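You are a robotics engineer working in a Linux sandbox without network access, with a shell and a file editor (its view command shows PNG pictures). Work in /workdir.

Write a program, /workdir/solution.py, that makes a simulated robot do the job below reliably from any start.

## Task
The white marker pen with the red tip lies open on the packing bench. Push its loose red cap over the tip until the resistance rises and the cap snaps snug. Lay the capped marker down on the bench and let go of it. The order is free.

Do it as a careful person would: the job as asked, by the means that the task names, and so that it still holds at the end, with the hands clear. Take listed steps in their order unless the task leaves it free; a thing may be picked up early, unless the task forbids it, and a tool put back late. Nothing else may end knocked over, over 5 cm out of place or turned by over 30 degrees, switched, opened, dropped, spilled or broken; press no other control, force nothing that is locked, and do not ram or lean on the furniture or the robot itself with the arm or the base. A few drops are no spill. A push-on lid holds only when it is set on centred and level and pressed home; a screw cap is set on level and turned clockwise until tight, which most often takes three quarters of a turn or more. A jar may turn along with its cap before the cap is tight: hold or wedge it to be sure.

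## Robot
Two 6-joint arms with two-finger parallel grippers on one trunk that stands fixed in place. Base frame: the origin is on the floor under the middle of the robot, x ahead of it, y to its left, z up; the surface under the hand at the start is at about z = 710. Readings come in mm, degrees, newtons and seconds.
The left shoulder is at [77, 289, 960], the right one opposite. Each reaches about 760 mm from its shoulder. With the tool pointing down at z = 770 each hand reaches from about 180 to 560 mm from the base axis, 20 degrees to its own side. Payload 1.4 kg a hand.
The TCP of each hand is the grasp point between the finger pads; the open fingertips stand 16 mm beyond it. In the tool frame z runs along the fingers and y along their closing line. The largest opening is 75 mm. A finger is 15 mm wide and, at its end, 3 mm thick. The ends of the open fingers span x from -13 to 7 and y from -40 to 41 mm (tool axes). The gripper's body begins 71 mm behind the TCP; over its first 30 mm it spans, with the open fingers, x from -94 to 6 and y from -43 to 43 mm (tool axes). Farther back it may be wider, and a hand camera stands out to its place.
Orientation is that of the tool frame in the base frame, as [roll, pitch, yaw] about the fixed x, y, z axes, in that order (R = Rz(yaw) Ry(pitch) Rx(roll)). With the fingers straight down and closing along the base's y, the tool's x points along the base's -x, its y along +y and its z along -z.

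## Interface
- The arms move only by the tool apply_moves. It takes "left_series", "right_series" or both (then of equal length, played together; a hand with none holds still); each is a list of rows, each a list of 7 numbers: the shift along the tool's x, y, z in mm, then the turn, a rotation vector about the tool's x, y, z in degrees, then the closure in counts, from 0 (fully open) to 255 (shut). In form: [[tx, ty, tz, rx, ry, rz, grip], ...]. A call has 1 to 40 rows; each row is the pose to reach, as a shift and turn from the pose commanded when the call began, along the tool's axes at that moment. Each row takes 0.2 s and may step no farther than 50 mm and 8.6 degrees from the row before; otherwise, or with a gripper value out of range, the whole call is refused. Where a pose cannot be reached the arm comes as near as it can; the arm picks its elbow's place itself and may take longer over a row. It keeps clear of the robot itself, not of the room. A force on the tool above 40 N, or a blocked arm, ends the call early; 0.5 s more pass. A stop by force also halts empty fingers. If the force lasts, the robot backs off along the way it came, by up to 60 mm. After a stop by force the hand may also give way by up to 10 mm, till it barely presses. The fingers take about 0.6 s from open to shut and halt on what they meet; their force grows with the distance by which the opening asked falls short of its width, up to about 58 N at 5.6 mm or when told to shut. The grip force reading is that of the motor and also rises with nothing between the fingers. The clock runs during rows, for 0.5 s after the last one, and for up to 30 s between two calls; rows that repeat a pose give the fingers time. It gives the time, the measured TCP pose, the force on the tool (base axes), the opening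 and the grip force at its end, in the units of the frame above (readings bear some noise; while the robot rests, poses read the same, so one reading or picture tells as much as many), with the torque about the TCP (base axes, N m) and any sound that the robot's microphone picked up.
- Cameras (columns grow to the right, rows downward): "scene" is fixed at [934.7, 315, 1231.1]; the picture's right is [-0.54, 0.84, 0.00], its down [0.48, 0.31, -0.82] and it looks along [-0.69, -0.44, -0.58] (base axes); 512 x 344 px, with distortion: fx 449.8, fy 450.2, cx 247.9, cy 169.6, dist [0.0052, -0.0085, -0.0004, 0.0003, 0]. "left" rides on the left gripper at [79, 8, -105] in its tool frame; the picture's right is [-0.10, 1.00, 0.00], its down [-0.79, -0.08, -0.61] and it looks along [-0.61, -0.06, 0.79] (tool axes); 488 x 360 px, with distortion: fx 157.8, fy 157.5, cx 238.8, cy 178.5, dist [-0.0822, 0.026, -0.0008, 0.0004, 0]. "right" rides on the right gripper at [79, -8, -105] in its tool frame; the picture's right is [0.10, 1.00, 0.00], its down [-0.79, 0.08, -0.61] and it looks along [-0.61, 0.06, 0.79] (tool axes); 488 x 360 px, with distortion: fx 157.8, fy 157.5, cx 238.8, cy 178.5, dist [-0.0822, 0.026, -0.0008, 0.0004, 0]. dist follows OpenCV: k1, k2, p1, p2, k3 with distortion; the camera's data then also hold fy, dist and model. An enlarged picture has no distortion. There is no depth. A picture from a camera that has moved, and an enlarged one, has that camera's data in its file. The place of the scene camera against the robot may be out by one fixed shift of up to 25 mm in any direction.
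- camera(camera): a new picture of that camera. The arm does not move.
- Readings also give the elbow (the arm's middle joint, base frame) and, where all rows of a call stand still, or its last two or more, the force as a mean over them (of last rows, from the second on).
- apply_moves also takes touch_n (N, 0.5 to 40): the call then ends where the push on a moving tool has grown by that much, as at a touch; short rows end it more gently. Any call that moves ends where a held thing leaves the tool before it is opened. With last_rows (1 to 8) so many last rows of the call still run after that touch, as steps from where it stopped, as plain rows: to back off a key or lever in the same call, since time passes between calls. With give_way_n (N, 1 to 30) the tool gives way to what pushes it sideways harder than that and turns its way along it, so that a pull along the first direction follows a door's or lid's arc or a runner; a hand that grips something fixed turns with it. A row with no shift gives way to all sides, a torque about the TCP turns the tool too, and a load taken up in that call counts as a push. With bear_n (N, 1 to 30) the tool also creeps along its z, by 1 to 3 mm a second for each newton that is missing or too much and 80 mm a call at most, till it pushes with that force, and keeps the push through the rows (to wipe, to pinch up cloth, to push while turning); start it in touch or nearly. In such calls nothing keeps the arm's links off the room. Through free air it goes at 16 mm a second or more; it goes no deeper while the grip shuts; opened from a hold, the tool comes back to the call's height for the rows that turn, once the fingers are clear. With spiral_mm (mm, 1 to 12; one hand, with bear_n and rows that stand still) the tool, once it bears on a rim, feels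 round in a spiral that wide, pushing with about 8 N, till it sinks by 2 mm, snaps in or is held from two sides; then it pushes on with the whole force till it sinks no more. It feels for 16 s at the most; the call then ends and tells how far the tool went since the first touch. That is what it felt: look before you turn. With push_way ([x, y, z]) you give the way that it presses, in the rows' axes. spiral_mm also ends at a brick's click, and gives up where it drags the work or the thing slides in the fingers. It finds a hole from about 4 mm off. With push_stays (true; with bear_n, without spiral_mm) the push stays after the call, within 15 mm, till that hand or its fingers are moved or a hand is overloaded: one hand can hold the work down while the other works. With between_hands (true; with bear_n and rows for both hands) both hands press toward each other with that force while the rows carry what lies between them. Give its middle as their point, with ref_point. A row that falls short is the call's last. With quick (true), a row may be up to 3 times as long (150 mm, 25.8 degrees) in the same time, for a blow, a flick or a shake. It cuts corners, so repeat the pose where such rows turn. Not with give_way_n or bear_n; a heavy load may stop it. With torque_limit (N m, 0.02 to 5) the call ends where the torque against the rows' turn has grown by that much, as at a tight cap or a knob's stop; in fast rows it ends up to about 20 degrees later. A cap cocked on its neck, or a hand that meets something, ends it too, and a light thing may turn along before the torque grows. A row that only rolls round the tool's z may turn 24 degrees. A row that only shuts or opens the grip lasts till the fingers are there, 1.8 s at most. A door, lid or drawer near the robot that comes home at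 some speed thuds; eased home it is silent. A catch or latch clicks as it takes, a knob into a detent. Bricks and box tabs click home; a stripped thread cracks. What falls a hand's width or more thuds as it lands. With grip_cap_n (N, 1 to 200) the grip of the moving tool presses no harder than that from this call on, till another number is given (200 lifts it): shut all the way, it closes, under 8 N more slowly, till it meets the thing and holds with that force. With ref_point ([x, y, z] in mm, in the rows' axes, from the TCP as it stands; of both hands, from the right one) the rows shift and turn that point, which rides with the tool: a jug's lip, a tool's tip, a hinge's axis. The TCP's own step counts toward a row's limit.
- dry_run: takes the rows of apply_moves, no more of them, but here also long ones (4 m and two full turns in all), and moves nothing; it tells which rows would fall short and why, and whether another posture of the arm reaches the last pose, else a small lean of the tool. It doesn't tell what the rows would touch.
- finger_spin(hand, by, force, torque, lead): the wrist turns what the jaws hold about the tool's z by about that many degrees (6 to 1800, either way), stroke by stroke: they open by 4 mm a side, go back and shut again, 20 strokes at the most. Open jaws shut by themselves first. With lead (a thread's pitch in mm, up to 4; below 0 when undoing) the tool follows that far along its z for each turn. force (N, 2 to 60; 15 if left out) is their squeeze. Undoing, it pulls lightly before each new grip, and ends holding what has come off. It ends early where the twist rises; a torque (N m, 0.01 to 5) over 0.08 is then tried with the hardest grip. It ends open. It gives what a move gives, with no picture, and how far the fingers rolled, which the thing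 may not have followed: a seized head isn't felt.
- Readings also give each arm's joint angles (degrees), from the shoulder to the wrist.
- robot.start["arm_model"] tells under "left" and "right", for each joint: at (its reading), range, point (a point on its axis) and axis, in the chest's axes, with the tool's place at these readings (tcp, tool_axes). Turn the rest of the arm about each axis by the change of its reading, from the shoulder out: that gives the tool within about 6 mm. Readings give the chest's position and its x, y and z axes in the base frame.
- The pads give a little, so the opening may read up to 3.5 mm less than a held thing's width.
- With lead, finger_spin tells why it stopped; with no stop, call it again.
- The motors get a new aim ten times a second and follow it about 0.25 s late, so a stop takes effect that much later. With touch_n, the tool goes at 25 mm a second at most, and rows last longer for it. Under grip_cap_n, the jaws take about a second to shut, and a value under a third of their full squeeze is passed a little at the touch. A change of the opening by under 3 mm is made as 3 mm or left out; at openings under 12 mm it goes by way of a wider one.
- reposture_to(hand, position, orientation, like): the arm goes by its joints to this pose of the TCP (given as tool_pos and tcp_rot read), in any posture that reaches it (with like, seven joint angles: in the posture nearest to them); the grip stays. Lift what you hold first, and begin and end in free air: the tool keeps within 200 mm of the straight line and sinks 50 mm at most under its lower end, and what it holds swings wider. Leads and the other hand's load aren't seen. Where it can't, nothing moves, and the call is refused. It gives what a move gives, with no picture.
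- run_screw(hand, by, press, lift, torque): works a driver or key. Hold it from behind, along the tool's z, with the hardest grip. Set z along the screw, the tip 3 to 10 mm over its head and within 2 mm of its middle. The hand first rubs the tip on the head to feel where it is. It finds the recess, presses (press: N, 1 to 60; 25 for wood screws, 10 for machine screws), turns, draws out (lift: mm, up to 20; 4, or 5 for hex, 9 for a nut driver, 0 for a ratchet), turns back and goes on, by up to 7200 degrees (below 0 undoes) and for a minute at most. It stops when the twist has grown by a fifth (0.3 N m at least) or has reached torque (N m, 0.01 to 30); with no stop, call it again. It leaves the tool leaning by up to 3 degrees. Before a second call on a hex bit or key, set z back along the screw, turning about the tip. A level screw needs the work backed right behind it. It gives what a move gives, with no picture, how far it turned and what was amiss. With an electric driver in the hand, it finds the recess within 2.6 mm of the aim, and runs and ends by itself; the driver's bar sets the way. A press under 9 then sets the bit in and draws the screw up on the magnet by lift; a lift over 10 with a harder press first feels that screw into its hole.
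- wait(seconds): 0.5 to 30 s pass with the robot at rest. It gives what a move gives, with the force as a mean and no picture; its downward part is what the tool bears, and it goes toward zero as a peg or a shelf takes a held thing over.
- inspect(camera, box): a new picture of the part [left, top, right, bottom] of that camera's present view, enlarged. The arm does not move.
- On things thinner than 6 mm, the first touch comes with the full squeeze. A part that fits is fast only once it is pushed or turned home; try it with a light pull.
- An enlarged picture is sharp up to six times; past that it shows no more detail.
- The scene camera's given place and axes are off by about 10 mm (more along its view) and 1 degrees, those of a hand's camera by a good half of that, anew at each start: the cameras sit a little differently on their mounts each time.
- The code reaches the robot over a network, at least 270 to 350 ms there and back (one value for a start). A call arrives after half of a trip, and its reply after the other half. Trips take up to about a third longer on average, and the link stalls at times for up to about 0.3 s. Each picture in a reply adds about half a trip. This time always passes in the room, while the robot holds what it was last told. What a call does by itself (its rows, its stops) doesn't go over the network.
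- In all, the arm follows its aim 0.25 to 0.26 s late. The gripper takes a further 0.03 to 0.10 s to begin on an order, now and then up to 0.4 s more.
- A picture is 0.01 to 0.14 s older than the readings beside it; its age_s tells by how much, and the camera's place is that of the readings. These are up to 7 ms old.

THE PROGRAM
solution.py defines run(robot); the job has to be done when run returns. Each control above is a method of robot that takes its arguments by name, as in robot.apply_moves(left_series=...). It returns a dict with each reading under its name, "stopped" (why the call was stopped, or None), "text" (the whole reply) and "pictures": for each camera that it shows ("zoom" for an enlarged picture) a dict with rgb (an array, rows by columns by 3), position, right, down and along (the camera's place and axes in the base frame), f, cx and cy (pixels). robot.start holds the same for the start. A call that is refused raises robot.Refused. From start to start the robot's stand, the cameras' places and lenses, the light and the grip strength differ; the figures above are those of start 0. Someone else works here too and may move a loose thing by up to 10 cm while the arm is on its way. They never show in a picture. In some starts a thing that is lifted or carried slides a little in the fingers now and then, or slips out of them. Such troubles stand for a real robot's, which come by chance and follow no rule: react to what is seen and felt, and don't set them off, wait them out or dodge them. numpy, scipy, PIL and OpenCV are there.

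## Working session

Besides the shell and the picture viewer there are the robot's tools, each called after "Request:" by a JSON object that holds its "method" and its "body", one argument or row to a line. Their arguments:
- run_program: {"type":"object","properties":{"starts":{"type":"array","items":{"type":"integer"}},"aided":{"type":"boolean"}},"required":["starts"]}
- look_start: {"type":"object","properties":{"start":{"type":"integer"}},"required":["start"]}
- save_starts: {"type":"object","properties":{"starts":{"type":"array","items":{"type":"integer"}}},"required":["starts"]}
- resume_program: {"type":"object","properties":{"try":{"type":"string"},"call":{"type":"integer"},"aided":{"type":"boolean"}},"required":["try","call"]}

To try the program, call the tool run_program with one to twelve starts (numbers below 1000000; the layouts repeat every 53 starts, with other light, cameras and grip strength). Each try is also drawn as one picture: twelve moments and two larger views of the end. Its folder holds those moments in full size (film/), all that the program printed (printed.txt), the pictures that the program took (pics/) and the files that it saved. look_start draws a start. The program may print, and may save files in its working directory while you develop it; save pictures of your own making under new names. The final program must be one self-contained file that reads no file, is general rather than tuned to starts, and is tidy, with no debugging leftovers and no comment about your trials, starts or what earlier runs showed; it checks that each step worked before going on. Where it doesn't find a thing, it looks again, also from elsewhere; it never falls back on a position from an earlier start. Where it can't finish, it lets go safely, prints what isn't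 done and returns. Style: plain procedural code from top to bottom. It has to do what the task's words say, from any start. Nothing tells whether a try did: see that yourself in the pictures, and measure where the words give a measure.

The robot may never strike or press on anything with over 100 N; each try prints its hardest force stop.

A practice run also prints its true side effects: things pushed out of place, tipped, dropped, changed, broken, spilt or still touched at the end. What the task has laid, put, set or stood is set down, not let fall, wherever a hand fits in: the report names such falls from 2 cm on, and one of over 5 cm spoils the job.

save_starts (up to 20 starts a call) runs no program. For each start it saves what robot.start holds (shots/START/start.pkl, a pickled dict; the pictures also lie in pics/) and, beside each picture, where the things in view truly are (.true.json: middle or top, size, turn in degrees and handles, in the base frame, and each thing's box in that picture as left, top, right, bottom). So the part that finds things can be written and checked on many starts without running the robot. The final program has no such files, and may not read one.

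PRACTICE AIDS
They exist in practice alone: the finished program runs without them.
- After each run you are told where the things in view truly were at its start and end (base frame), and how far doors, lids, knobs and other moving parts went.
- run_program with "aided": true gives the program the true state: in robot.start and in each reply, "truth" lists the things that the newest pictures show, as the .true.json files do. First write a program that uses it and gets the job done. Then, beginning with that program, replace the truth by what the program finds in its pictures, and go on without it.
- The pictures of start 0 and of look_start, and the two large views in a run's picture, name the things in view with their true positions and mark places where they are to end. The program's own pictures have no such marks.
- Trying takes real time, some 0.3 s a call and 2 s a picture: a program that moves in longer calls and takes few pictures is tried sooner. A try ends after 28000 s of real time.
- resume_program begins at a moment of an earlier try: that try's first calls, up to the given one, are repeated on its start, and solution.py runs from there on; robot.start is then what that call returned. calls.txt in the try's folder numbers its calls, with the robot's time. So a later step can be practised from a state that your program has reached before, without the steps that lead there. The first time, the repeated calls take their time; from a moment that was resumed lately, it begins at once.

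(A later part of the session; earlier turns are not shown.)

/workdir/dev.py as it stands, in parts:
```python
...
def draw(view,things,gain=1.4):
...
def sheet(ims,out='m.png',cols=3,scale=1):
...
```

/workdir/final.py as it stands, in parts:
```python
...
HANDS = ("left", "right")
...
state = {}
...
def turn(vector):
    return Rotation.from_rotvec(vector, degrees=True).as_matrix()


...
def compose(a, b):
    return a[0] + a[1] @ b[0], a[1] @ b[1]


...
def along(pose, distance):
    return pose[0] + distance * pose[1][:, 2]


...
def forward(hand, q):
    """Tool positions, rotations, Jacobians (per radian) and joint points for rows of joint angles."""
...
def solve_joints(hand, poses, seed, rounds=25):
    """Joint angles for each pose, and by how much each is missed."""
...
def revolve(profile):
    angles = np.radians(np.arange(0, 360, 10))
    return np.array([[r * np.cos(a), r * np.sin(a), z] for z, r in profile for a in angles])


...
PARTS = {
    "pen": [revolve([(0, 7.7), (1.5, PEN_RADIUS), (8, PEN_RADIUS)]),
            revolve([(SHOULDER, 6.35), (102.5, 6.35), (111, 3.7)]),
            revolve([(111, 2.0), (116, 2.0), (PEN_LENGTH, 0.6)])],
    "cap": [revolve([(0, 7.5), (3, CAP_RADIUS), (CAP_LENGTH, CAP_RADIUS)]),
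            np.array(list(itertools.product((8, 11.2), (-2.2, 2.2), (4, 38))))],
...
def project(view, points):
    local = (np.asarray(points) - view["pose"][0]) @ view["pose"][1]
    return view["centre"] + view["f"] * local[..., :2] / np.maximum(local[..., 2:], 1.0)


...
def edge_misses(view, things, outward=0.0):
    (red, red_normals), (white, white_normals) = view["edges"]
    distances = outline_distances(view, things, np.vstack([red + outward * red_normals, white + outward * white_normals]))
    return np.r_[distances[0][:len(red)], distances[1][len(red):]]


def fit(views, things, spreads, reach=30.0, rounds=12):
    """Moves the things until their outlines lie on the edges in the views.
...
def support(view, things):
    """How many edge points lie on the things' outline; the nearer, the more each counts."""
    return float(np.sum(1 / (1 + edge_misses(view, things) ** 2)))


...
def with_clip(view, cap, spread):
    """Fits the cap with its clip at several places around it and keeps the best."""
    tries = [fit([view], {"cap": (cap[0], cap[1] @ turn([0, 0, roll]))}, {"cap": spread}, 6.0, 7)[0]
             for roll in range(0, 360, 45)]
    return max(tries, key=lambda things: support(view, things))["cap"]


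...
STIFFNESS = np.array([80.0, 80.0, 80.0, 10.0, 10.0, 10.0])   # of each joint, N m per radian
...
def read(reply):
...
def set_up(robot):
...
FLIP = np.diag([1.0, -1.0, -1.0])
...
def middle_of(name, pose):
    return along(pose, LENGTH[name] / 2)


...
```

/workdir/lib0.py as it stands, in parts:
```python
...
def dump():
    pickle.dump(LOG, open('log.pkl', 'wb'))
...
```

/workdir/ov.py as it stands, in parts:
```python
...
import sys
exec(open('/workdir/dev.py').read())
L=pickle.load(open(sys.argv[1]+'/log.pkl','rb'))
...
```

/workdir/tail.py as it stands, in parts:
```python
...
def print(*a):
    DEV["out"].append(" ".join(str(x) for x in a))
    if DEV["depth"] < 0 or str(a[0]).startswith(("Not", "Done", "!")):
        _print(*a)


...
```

View /workdir/m.png

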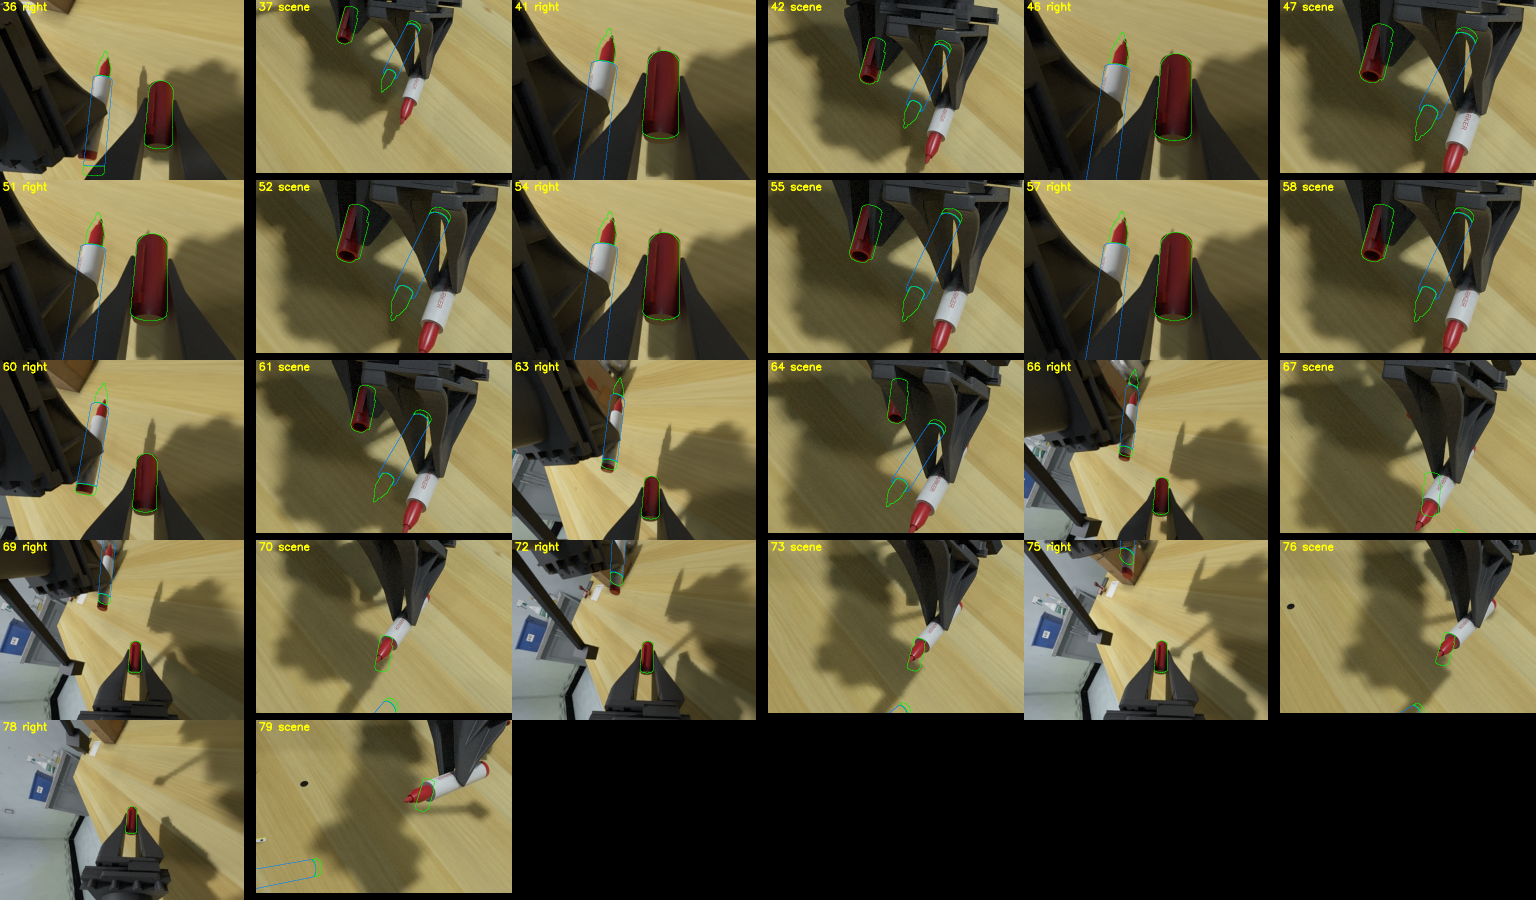

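```bash
cd /workdir && sed -n '/sight scene pen/,/plan_join/p' runs/009_start3/trace.txt | cut -c1-210; python3 - <<'E'
exec(open('/workdir/dev.py').read())
ims=[]
for d,ns in (('009_start3',range(17,31)),('009_start1',(40,41,58,59,64,65,88,89)),('009_start2',(37,38,85,86))):
    L=pickle.load(open(f'runs/{d}/log.pkl','rb'))
    for n,cam,v,things in L['draw']:
        if n in ns:
            im=draw(dict(v,edges=[]),things); cv2.putText(im,'%s %d %s'%(d[4:],n,cam),(5,20),0,.7,(0,255,255),2); ims.append(im)
sheet(ims,cols=4,scale=.75)
E
```

```text
    [20 t35] sight scene pen -> <[645.1  45.7 738.4] az-90.5 el0.8>  ov 0.90 sup 102/180 | pen [651.0, -10.0, 719.0] y180.0 t90 | cap [399.0, -126.0, 794.0] y170.0 t1
  [20 t35] find pen -> <[645.1  45.7 738.4] az-90.5 el0.8> 
  [20 t35] best_grasp left pen -> <[639.5   3.8 746.7] az-55.2 el-43.0> 
  [21 t42] travel left 70 -> True q [ 23.1  69.   34.3  33.9  67.3 -30.7] F [-6.1  3.5 -0.9] w 54.0
  [23 t42] sight left pen -> <[661.2  33.9 729.5] az-90.4 el1.5>  ov 0.96 sup 93/116 | pen [651.0, -10.0, 719.0] y180.0 t90 | cap [398.0, -127.0, 794.0] y170.0 t1
  [23 t42] best_grasp left pen -> <[654.3  -8.7 740.1] az-50.0 el-41.7> 
  [24 t46] reach left -> True q [ 24.8  74.9  37.1  22.9  71.5 -32.4] F [0.2 0.3 1.2] w 54.0 err [-0.9  0.6  2.6] [0.1 0.4 0.1]
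  [25 t46] track left pen -> <[656.8  33.8 729.8] az-90.3 el1.4>  ov 0.95 sup 109/142 | pen [651.0, -10.0, 719.0] y180.0 t90 | cap [398.0, -127.0, 794.0] y170.0 t1
  [25 t46] best_grasp left pen -> <[650.   -8.8 740.4] az-49.8 el-41.8> 
  [26 t49] reach left -> True q [ 25.   76.6  41.4  16.8  71.6 -32.3] F [ 1.1 -0.6  1.5] w 54.0 err [ 0.2  0.4 -0.9] [-0.   0.3 -0.1]
  [27 t49] track left pen -> <[653.9  33.9 730.3] az-90.1 el1.4>  ov 0.96 sup 121/163 | pen [651.0, -10.0, 719.0] y180.0 t90 | cap [398.0, -127.0, 794.0] y170.0 t1
  [27 t49] best_grasp left pen -> <[647.2  -8.8 740.8] az-49.6 el-41.8> 
  [29 t53] reach left 1.5 2 8 -> True q [ 25.1  77.7  44.3  12.4  71.6 -31.9] F [ 6.5 -1.8  4.4] w 54.0 err [-0.3  0.4  2.7] [-0.4  0.2 -0.1]
  [30 t56] set_grip left 0 200 8 -> None q [ 25.3  77.7  45.1  10.8  71.4 -31.9] F [-2.7  2.3  3.6] w 16.3
  [32 t59] reach left 10 -> True q [ 25.3  72.7  44.8  16.5  71.4 -31.9] F [ 4.3 -0.6 -2.2] w 16.3 err [-1.1  0.3 -2.4] [ 0.3  0.4 -0.1]
[32 t59] pick_up pen -> True 
  [32 t59] plan_join  -> {left: [ 44.7  34.4 108.4   3.7 116.  -31.7], right: [ 53.2  80.4  39.8  56.3 148.  -50.9]} 
```

View /workdir/m.png

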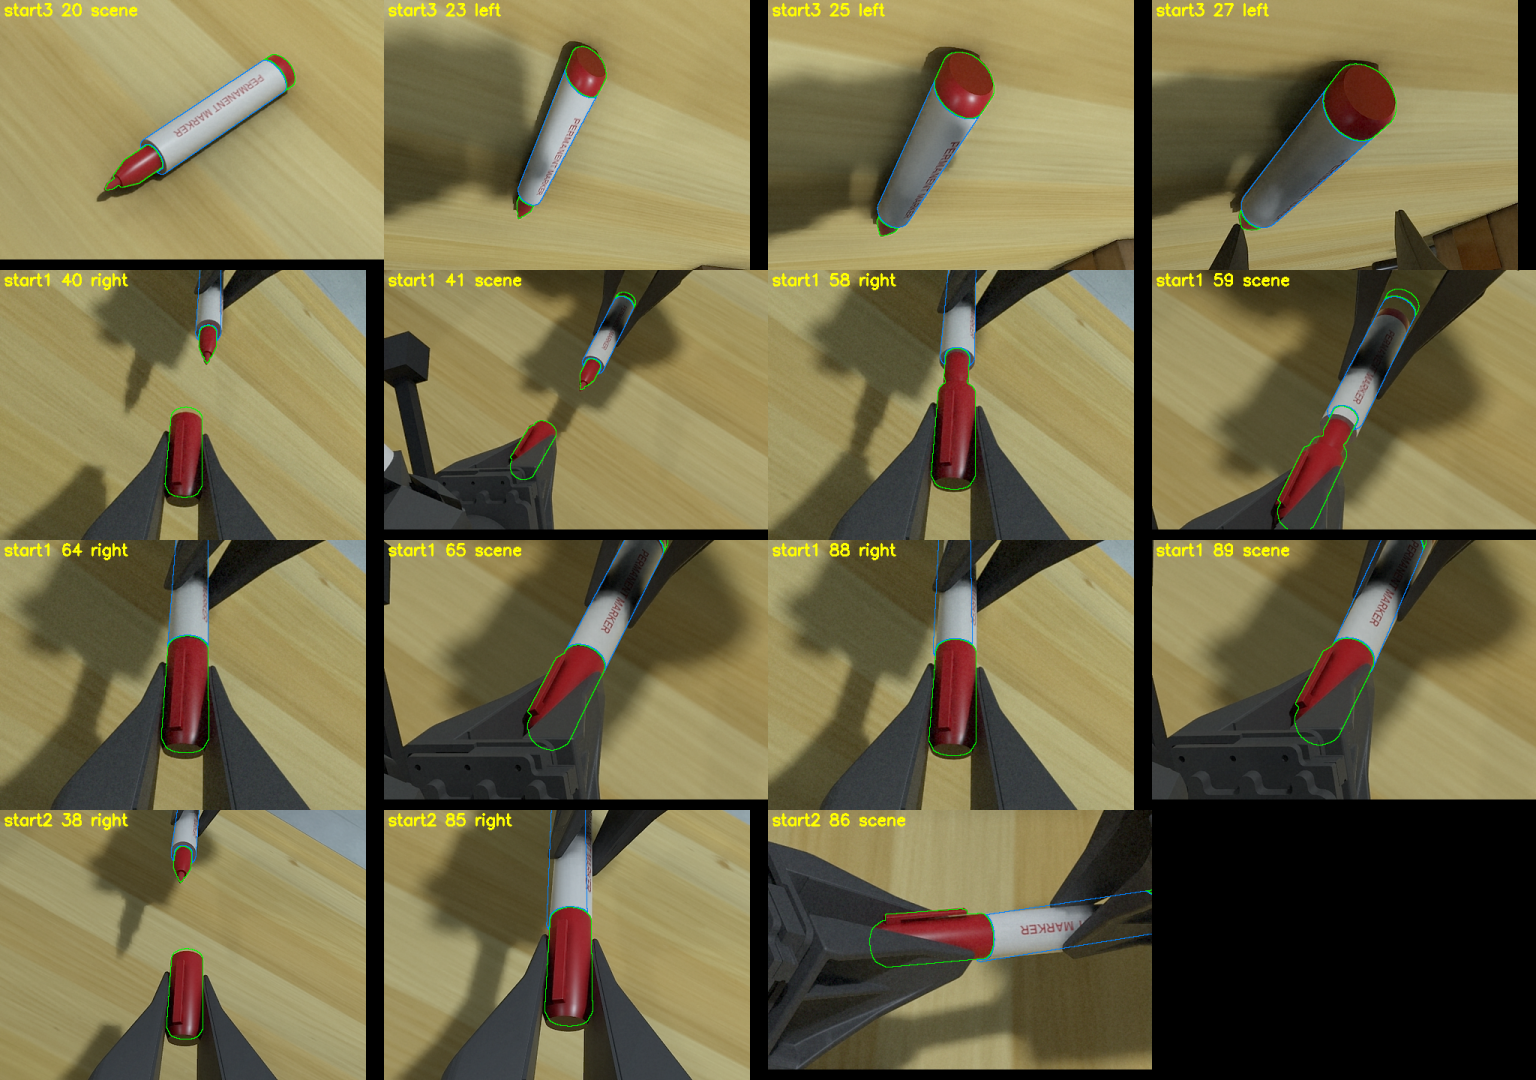

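```bash
cd /workdir && grep -E 'sight|track' runs/009_start3/trace.txt | head -5 | cut -c1-110; python3 - <<'E'
exec(open('/workdir/dev.py').read())
ims=[]
for d,ns in (('008_start0',(8,16,45)),('009_start3',(5,8,10,14,37)),('009_start1',(8,40)),('009_start2',(8,38))):
    L=pickle.load(open(f'runs/{d}/log.pkl','rb'))
    for n,cam,v,things in L['draw']:
        if n in ns:
            c=project(v,middle_of('cap',things['cap'])); s=np.ptp(project(v,things['cap'][0]+PARTS['cap'][0]@things['cap'][1].T),axis=0).max()*0.62
            M=np.array([[170/s,0,170-c[0]*170/s],[0,170/s,170-c[1]*170/s]])
            im=(255*(v['rgb'][:,:,::-1]/255.)**(1/1.8)).astype(np.uint8)
            im=cv2.warpAffine(im,M,(340,340),flags=cv2.INTER_CUBIC)
            for p in v['edges'][0][0]:
                cv2.circle(im,tuple(int(round(x)) for x in M@[*p,1]),1,(0,255,0),-1)
            cv2.putText(im,'%s %d %s'%(d[4:],n,cam),(5,20),0,.6,(0,255,255),2); ims.append(im)
while len(ims)%4: ims.append(ims[0]*0)
cv2.imwrite('m.png',np.vstack([np.hstack(ims[i:i+4]) for i in range(0,len(ims),4)]))
E
```

```text
    [5 t4] sight scene cap -> <[469.2  42.6 760.4] az-51.9 el-86.6>  ov 0.95 sup 162/271 | pen [651.0, -10.0, 
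  [8 t12] sight right cap -> <[489.   33.1 692.5] az39.7 el83.8>  ov 0.91 sup 148/193 | pen [651.0, -10.0, 719
  [10 t19] track right cap -> <[491.9  24.7 702.7] az16.3 el83.1>  ov 0.94 sup 183/257 | pen [651.0, -10.0, 71
  [12 t21] track right cap -> <[491.4  24.8 704. ] az21.7 el82.1>  ov 0.94 sup 177/243 | pen [651.0, -10.0, 71
  [14 t24] track right cap -> <[494.8  28.5 701.7] az-2.7 el87.4>  ov 0.92 sup 171/236 | pen [651.0, -10.0, 71
```

View /workdir/m.png

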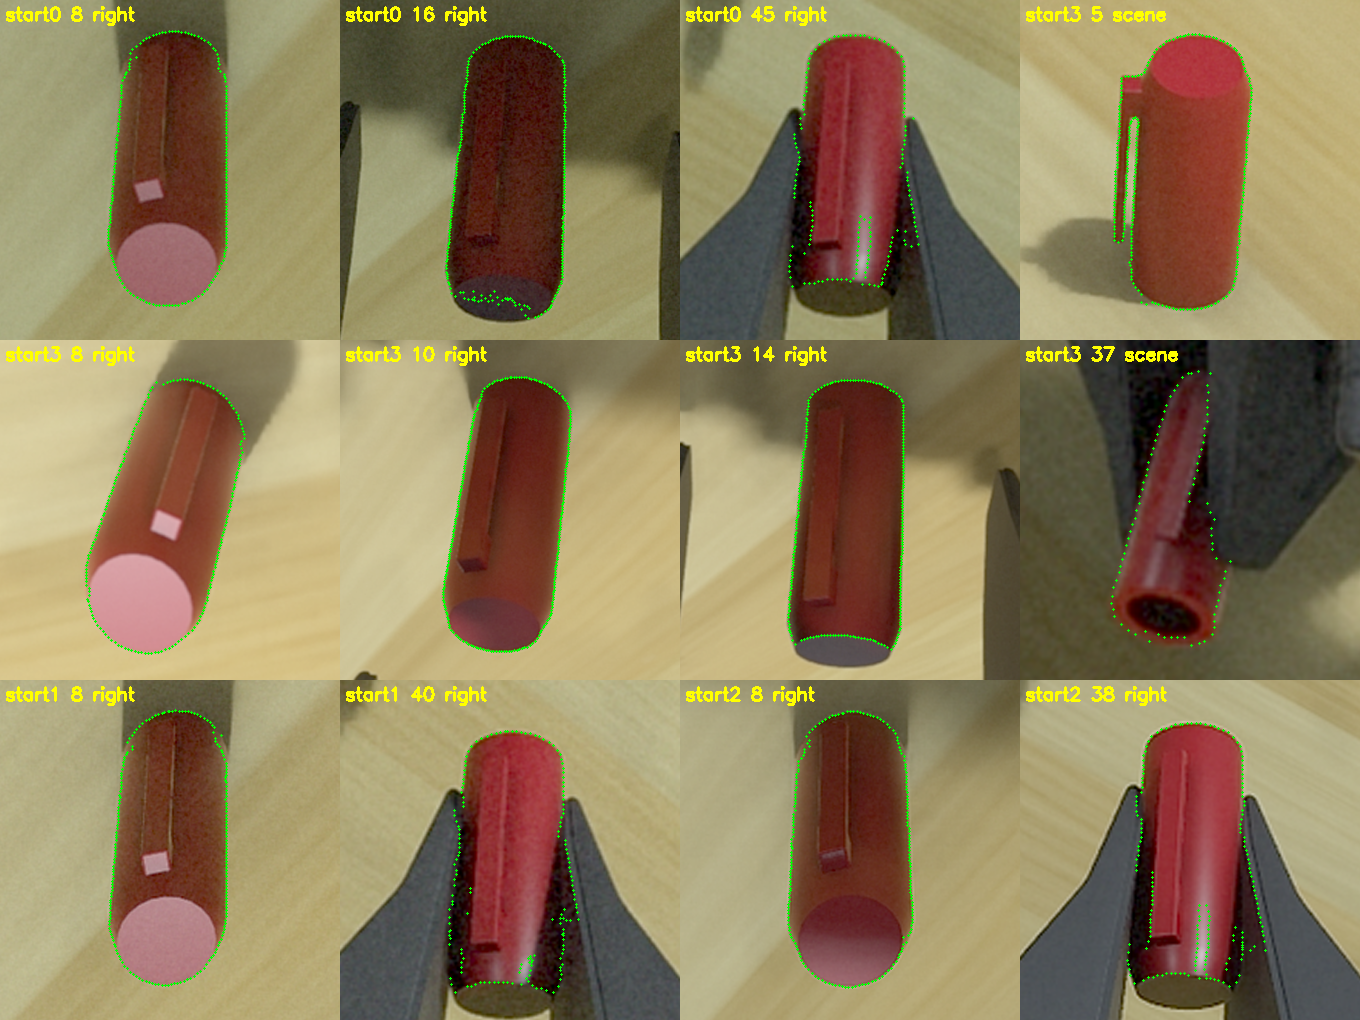

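```bash
cd /workdir && cat > t6.py <<'E'
exec(open('/workdir/dev.py').read())
import sys
rows=[]
for d in sys.argv[1:]:
    L=pickle.load(open(f'{d}/log.pkl','rb'))
    class R: start=L['start']
    set_up(R)
    cmd={h:state[h]['pose'] for h in HANDS}
    for n,name,kw,r in L['log']:
        if name!='apply_moves': continue
        before={h:state[h]['q'].copy() for h in HANDS}
        read(r)
        if r['stopped']: break
        both='left_series' in kw and 'right_series' in kw
        for h in HANDS:
            if h+'_series' in kw:
                s=np.array(kw[h+'_series'])
                prev=compose(cmd[h],(s[max(0,len(s)-4),:3],turn(s[max(0,len(s)-4),3:6])))
                cmd[h]=compose(cmd[h],(s[-1,:3],turn(s[-1,3:6])))
                qc=solve_joints(h,[cmd[h]],state[h]['q'])[0][0]
                J=forward(h,state[h]['q'])[2][0]
                tau=(J[:3].T@np.array(r[h+'_wrist_force'])/1000+J[3:].T@np.array(r[h+'_ft_torque']))
                if not both: rows.append((d[-6:],n,h,state[h]['q'].copy(),state[h]['q']-before[h],qc-state[h]['q'],-np.degrees(tau/STIFFNESS)))
for r in rows[:46]: print(r[0],r[1],r[2][0],'q',r[3].round(0),'dq',r[4].round(1),'lead',r[5],'ft',r[6])
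pickle.dump(rows,open('/tmp/rows.pkl','wb'))
E
python3 t6.py runs/008_start0 runs/009_start1 runs/009_start2 | sed 's/  */ /g'
```

```text
start0 3 l q [ 7. -15. 128. 47. 86. -13.] dq [-25.7 -32. 38.5 -25.7 -4.6 -44.6] lead [-0.41 -0.53 0.46 -0.47 -0.58 -0.55] ft [-0.07 0.22 0.83 4.07 0.34 -0.27]
start0 6 r q [39. 47. 66. 43. 94. 8.] dq [ 14.8 21. -21.3 -22.9 4. -15.7] lead [ 0.15 0.89 -0.7 0.03 0.1 -0.4 ] ft [ 0.04 -0.61 -1.38 -8.92 0.15 -0.02]
start0 9 r q [39. 62. 52. 42. 93. 8.] dq [ 0.2 15. -13.9 -0.6 -0.5 -0. ] lead [ 0.1 0.83 -0.57 -0.04 -0.32 -0.31] ft [ 0.08 -0.9 -1.68 -11.49 -0.25 0.26]
start0 11 r q [39. 63. 59. 35. 93. 8.] dq [ 0.1 0.6 6.7 -6.9 0.2 0.1] lead [ 0.18 0.41 -0.02 -0.33 0.2 0.48] ft [ 0.2 0.36 0.53 2.95 -0.32 0.22]
start0 12 r q [39. 62. 58. 35. 93. 9.] dq [ 0.1 -0.1 -0.6 -0.3 -0.5 0.4] lead [ 0.16 -0.93 -0.19 -0.29 -0.01 0.33] ft [ 0.17 -0.38 0.28 3.62 -0.49 0.22]
start0 14 r q [39. 63. 61. 32. 93. 8.] dq [ 0. 0.7 2.4 -3.5 0.5 -0.3] lead [ 0.06 1.24 -0.14 0.07 0.44 -0.16] ft [-0.08 0.31 0.04 -0.87 0.35 -0.33]
start0 15 r q [39. 64. 60. 32. 93. 9.] dq [-0. 1.3 -0.6 0.7 -0. 0.5] lead [-0.19 1.04 -0.7 0.4 -0.28 0.04] ft [ 0.3 0.53 0.72 3.84 -0.78 0.47]
start0 17 r q [39. 62. 69. 23. 94. 8.] dq [-0.1 -2.7 8.3 -8.9 0.3 -0.8] lead [-0.02 -1.1 0.34 -0.58 0.3 -0.26] ft [ 0.4 0.13 1.02 6.97 -0.77 -0.19]
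start0 18 r q [39. 61. 69. 23. 94. 9.] dq [ 0.2 -1. 0.2 -0.2 0.3 0.7] lead [ 0.04 -1.17 0.57 -0.64 -0. -0.04] ft [ 0.03 -0.05 1. 7.42 0.09 -0.08]
start0 19 r q [39. 61. 69. 23. 94. 9.] dq [-0. -0. 0. -0. -0. -0.] lead [ 0.05 -1.15 0.53 -0.62 -0. -0.03] ft [ 0.18 0.39 0.52 2.76 -0.42 -0.04]
start0 20 r q [39. 56. 68. 29. 94. 9.] dq [-0.1 -4.9 -1.2 6.2 -0.1 -0.1] lead [ 0.13 -0.98 -0.74 0.48 0.05 0.03] ft [ 0.1 -0.59 -0.23 0.45 -0.07 -0.17]
start0 21 r q [ 27. 28. 115. 17. 92. 6.] dq [-12.3 -27.7 47.2 -12.7 -1.8 -2.8] lead [-0.27 -0.73 0.22 -0.24 -0.38 -0.15] ft [-0.06 -0.02 0.78 4.42 0.15 -0.23]
start0 24 l q [ 23. 66. 41. 31. 68. -31.] dq [ 17. 80.6 -87.7 -15.6 -17.8 -18.2] lead [ 0.22 0.64 -0.08 -0.4 -0.43 -0.04] ft [ 0.01 -0.89 -1.54 -11.06 0.69 -1.6 ]
start0 27 l q [ 24. 73. 44. 19. 70. -34.] dq [ 0.7 7.1 3.1 -11.9 2. -3.2] lead [ 0.22 0.6 0.09 -0.6 0.04 -0.54] ft [-0.22 -0.42 -1.09 -7.96 1.35 -1.33]
start0 28 l q [ 24. 73. 43. 18. 69. -35.] dq [ 0. 0.1 -0.7 -0.9 -0.5 -0.7] lead [ 0.17 0.47 -0.32 0.13 -0.21 -0.34] ft [ 0.1 0.03 -0.22 -2.01 0.08 -0.32]
start0 29 l q [ 24. 73. 44. 19. 70. -34.] dq [-0.1 -0.2 1.2 0.8 0.3 0.5] lead [ 0.17 -0.54 -0.78 0.82 0.39 -0. ] ft [ 0.31 -0.14 0.65 6.1 -1.55 1.18]
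start0 31 l q [ 24. 75. 43. 16. 70. -35.] dq [ 0.1 2.3 -1.2 -3.2 0.6 -0.3] lead [ 0.17 1.13 -0.35 -0.26 0.21 -0.57] ft [ 0.31 0.4 -0.06 -1.96 0.1 -0.5 ]
start0 32 l q [ 24. 76. 45. 15. 70. -35.] dq [ 0. 0.7 1.7 -1.1 -0.1 -0.2] lead [ 0.09 0.95 -0.3 0.35 -0.5 -0.29] ft [ 0.12 0.32 -0.03 -1.27 -0.01 -0.46]
start0 33 l q [ 24. 76. 42. 17. 70. -35.] dq [-0.2 -0.1 -2.3 2.5 -0.1 0.2] lead [-0.04 -0.17 0.78 -0.79 -0.48 0.14] ft [-0.45 -0.73 -1.14 -7.27 1.3 -0.97]
start0 35 l q [ 24. 78. 44. 13. 70. -35.] dq [-0. 2.5 1.7 -4.5 -0.5 0. ] lead [ 0.02 1.84 0.21 -1.15 0.04 0.16] ft [-0.2 0.98 0. -3.22 1.64 -0.69]
start0 36 l q [ 24. 79. 44. 13. 70. -35.] dq [ 0.1 0.2 -0.4 0. -0.1 0.1] lead [ 0.23 2.28 -0.73 -0.38 0.7 0.14] ft [-0.11 1.24 -0.28 -6.12 2.27 -0.81]
start0 37 l q [ 24. 79. 43. 12. 70. -35.] dq [ 0. 0.6 -0.5 -1. 0.1 0.1] lead [ 0.18 1.72 -0.2 0.62 0.59 -0.01] ft [ 0.36 1.58 0.97 2.82 -0.24 0.5 ]
start0 38 l q [ 24. 76. 44. 17. 70. -35.] dq [ 0.1 -3.2 0.5 4.9 0.4 -0.1] lead [ 0.15 -1.15 0.19 0.51 0.22 0.09] ft [ 0.56 0.16 1.01 8.15 -1.96 1.84]
start0 39 l q [ 24. 74. 44. 17. 70. -34.] dq [-0. -2. 0.2 -0. -0.4 0.2] lead [ 0.12 -1.52 0.23 -0.23 -0.39 0.09] ft [ 0.09 -0.58 0.05 2.4 -1.03 0.42]
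start0 40 r q [ 3. 86. 22. 77. 39. 58.] dq [-24.2 58.1 -93.4 60.9 -53.5 52.3] lead [-0.28 1.45 -7.24 10.65 -0.9 0.3 ] ft [ -3.87 -2.43 -2.34 -13.21 -2.83 10.77]
start0 41 l q [ 17. 40. 105. 2. 42. -36.] dq [ -7.4 -33.9 61.5 -14.3 -27.5 -1.9] lead [-0.08 -0.93 0.41 -0.71 -0.57 0.03] ft [ 0.27 -0.04 0.79 3.83 -2.52 0.82]
start0 42 r q [ 9. 75. 39. 79. 37. 66.] dq [ 6.2 -12.6 19.7 0.6 -1.7 8.1] lead [ 0.18 -1.42 1.22 -0.62 -0.7 0.34] ft [-0.09 -0.1 -0.06 0.05 -1.03 0.34]
start0 43 r q [ 9. 75. 45. 69. 37. 67.] dq [ 0. 0.3 5.5 -10. 0.1 0.5] lead [ 0.24 -0.22 -0.48 0.29 0.24 0.03] ft [ 0.93 0.29 0.63 3.76 -0.32 -1.18]
start0 44 r q [ 9. 75. 43. 70. 37. 66.] dq [ 0. -0.2 -1.8 1.3 0.3 -0.6] lead [ 0.25 0.09 -1.14 0.75 0.3 -0.4 ] ft [-0.06 -0.32 -0.08 0.64 -0.43 -0.21]
start0 46 r q [10. 71. 55. 57. 33. 71.] dq [ 1.7 -3.6 12.6 -13.1 -4.2 5. ] lead [ 0.22 -1.31 1.1 -1.27 -0.76 0.61] ft [ 1.02 -0.3 0.37 3.36 -2.81 -1.13]
start0 47 r q [11. 70. 59. 54. 32. 72.] dq [ 0. -0.8 3.1 -3. -0.5 1.1] lead [ 0.15 -0.63 -0.64 0.54 -0.73 -0.07] ft [ 0.1 -0.4 -0.48 -1.55 -1.16 1.02]
start0 48 r q [10. 71. 56. 57. 32. 71.] dq [-0.2 0.2 -2.2 2.5 -0. -1.2] lead [ 0.04 0.99 -0.77 0.55 -0.68 -0.15] ft [-1.57 0. -0.74 -4.81 1.7 1.39]
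start0 50 r q [12. 74. 57. 52. 28. 73.] dq [ 1.9 3.4 0.4 -4.6 -3.9 1.8] lead [ 0.19 0.79 -0.24 0.24 -0.67 0.06] ft [-0.16 0.3 -0.08 -1.51 0.93 0.31]
start0 51 r q [12. 74. 55. 54. 28. 72.] dq [-0.3 -0.3 -1.2 1.6 0.1 -1. ] lead [-0.01 -0.13 0.17 -0.1 -0.15 -0.04] ft [ 1.39 0.01 0.71 4.06 -2.36 -1.97]
start0 52 r q [12. 74. 57. 52. 28. 73.] dq [ 0.3 0.5 2. -1.7 -0.2 1. ] lead [ 0.12 0.64 -0.21 -0.22 -0.61 0.09] ft [-1.67 0.13 -1. -6.35 2.77 2.23]
start0 54 r q [12. 79. 50. 58. 25. 70.] dq [ 0. 4.5 -7.5 5.5 -3.4 -2.8] lead [ 0.21 0.89 -0.87 0.7 -0.59 -0.29] ft [-1.55 -0.07 -0.81 -4.83 1.49 1.97]
start0 55 r q [12. 79. 50. 58. 25. 71.] dq [ 0.1 0.3 -0.1 0.5 -0. 0.6] lead [ 0.2 0.75 0.01 0.27 -0.54 -0.01] ft [ 0.28 0.35 0.28 0.67 0.48 -0.34]
start0 57 r q [14. 79. 54. 49. 22. 76.] dq [ 1.9 0.3 4.3 -9. -3.2 5.1] lead [ 0.27 0.52 -0.69 0.75 -0.59 -0.33] ft [ 0.89 -0. 0.31 1.72 -1.62 -0.6 ]
start0 59 r q [16. 79. 55. 46. 20. 79.] dq [ 1.4 -0.4 1.2 -3.2 -1.2 2.9] lead [ 0.46 -1.24 0.73 -1.12 -1.24 0.68] ft [ 1.76 -0.51 0.45 3.65 -4.3 -1.44]
start1 3 l q [ 7. -14. 128. 47. 86. -13.] dq [-19.3 -21.4 36.1 -34. -3.9 -38.4] lead [-0.53 -0.64 0.63 -0.61 -0.64 -0.65] ft [-0.15 0.23 0.74 3.34 0.9 -0.46]
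start1 6 r q [44. 50. 60. 48. 95. 13.] dq [ 9.8 29.2 -28.7 -22.4 4.9 -20.8] lead [ 0.28 0.45 0.12 -0.08 0.38 -0.34] ft [ 0.41 0.7 1.3 8. -0.56 -0.3 ]
start1 9 r q [45. 60. 57. 45. 92. 15.] dq [ 1.3 10.3 -3.3 -3.3 -2.6 2. ] lead [ 0.31 0.98 -0.75 0.1 -0.39 0.5 ] ft [ 0.19 -0.8 -1.41 -9.13 -0.74 0.71]
start1 10 r q [45. 61. 55. 46. 92. 15.] dq [ 0. 1. -1.6 1. -0.2 0. ] lead [ 0.33 0.7 -0.5 0.21 -0.32 0.69] ft [ 0.1 -0.72 -1.43 -9.73 -0.63 0.96]
start1 12 r q [45. 64. 57. 41. 91. 15.] dq [-0.3 2.3 1.9 -4.8 -0.4 0. ] lead [-0.15 0.81 -0.12 0.08 -0.46 -0.09] ft [-0.09 0.74 1.54 10.32 0.11 -0.77]
start1 14 r q [44. 65. 59. 37. 91. 15.] dq [-0.5 1.7 1.7 -3.5 -0.2 -0.3] lead [-0.28 1.18 -0.57 0.19 -0.48 -0.43] ft [ 0.02 0.49 0.28 0.37 -0.18 -0.31]
start1 16 r q [44. 65. 61. 35. 92. 14.] dq [-0.1 -0.1 2. -2.7 0.4 -0.4] lead [-0.36 -0.67 0.1 -0.18 -0.03 -0.4 ] ft [-0.11 -0.56 -0.3 -0.42 0.46 -0.31]
```

```bash
cd /workdir && cat > t7.py <<'E'
exec(open('/workdir/dev.py').read())
from scipy.optimize import least_squares
data=[]
for d,ns in (('008_start0',(5,8,10)),('009_start3',(5,8,10)),('009_start1',(5,8)),('009_start2',(5,8))):
    L=pickle.load(open(f'runs/{d}/log.pkl','rb'))
    for n,cam,v,things in L['draw']:
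        if n in ns and 'cap' in things:
            c=things['cap']
            if c[1][2,2]>0: c=(along(c,46),c[1]@FLIP)
            data.append([v,c])
S=[0,1.5,3,5,8]
def setp(x):
    PARTS['cap'][0]=revolve(list(zip(S,x[:5]))+[(46-.4,x[5]),(46,x[5]-.3)])
    PARTS['cap'][1]=np.array(list(itertools.product((8,x[6]),(-x[7],x[7]),(x[8],x[9]))))
x=np.array([7.5,8.1,8.6,8.9,9.1,9.1,11.2,2.2,4,38]); x0=x.copy()
for it in range(12):
    setp(x)
    for e in data:
        e[1]=with_clip(e[0],e[1],(5,3,20)) if it==0 else fit([e[0]],{'cap':e[1]},{'cap':(5,3,20)},3.,5)[0]['cap']
    def res(x):
        setp(x); return np.r_[np.concatenate([edge_misses(v,{'cap':c}) for v,c in data]),(x-x0)*.5]
    x=least_squares(res,x,loss='cauchy',diff_step=1e-2).x
print(x); setp(x)
for v,c in data:
    f=with_clip(v,(along(c,46),c[1]@FLIP),(5,3,20))
    print(round(support(v,{'cap':c})),round(support(v,{'cap':f})),len(v['edges'][0][0]),np.degrees(np.arcsin(c[1][2,2])).round(1),c[1][:,0])
E
python3 t7.py
```

```text
[ 7.52  8.02  8.43  9.14  9.18  8.83 11.58  2.66  4.82 36.24]
180 147 201 -87.8 [0.69 0.73 0.04]
184 142 202 -88.9 [-0.72 -0.69 -0.02]
237 160 254 -88.7 [-0.73 -0.68 -0.02]
170 137 271 -86.9 [ 0.18 -0.98  0.05]
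178 132 193 -86.0 [-0.58 -0.82  0.06]
243 173 257 -83.6 [ 0.98  0.14 -0.11]
150 115 182 -88.3 [-0.6  -0.8   0.01]
186 143 204 -84.9 [-0.64 -0.76  0.05]
140 115 163 -88.5 [-0.67 -0.74 -0.02]
175 139 197 -87.3 [-0.73 -0.68 -0.05]
```

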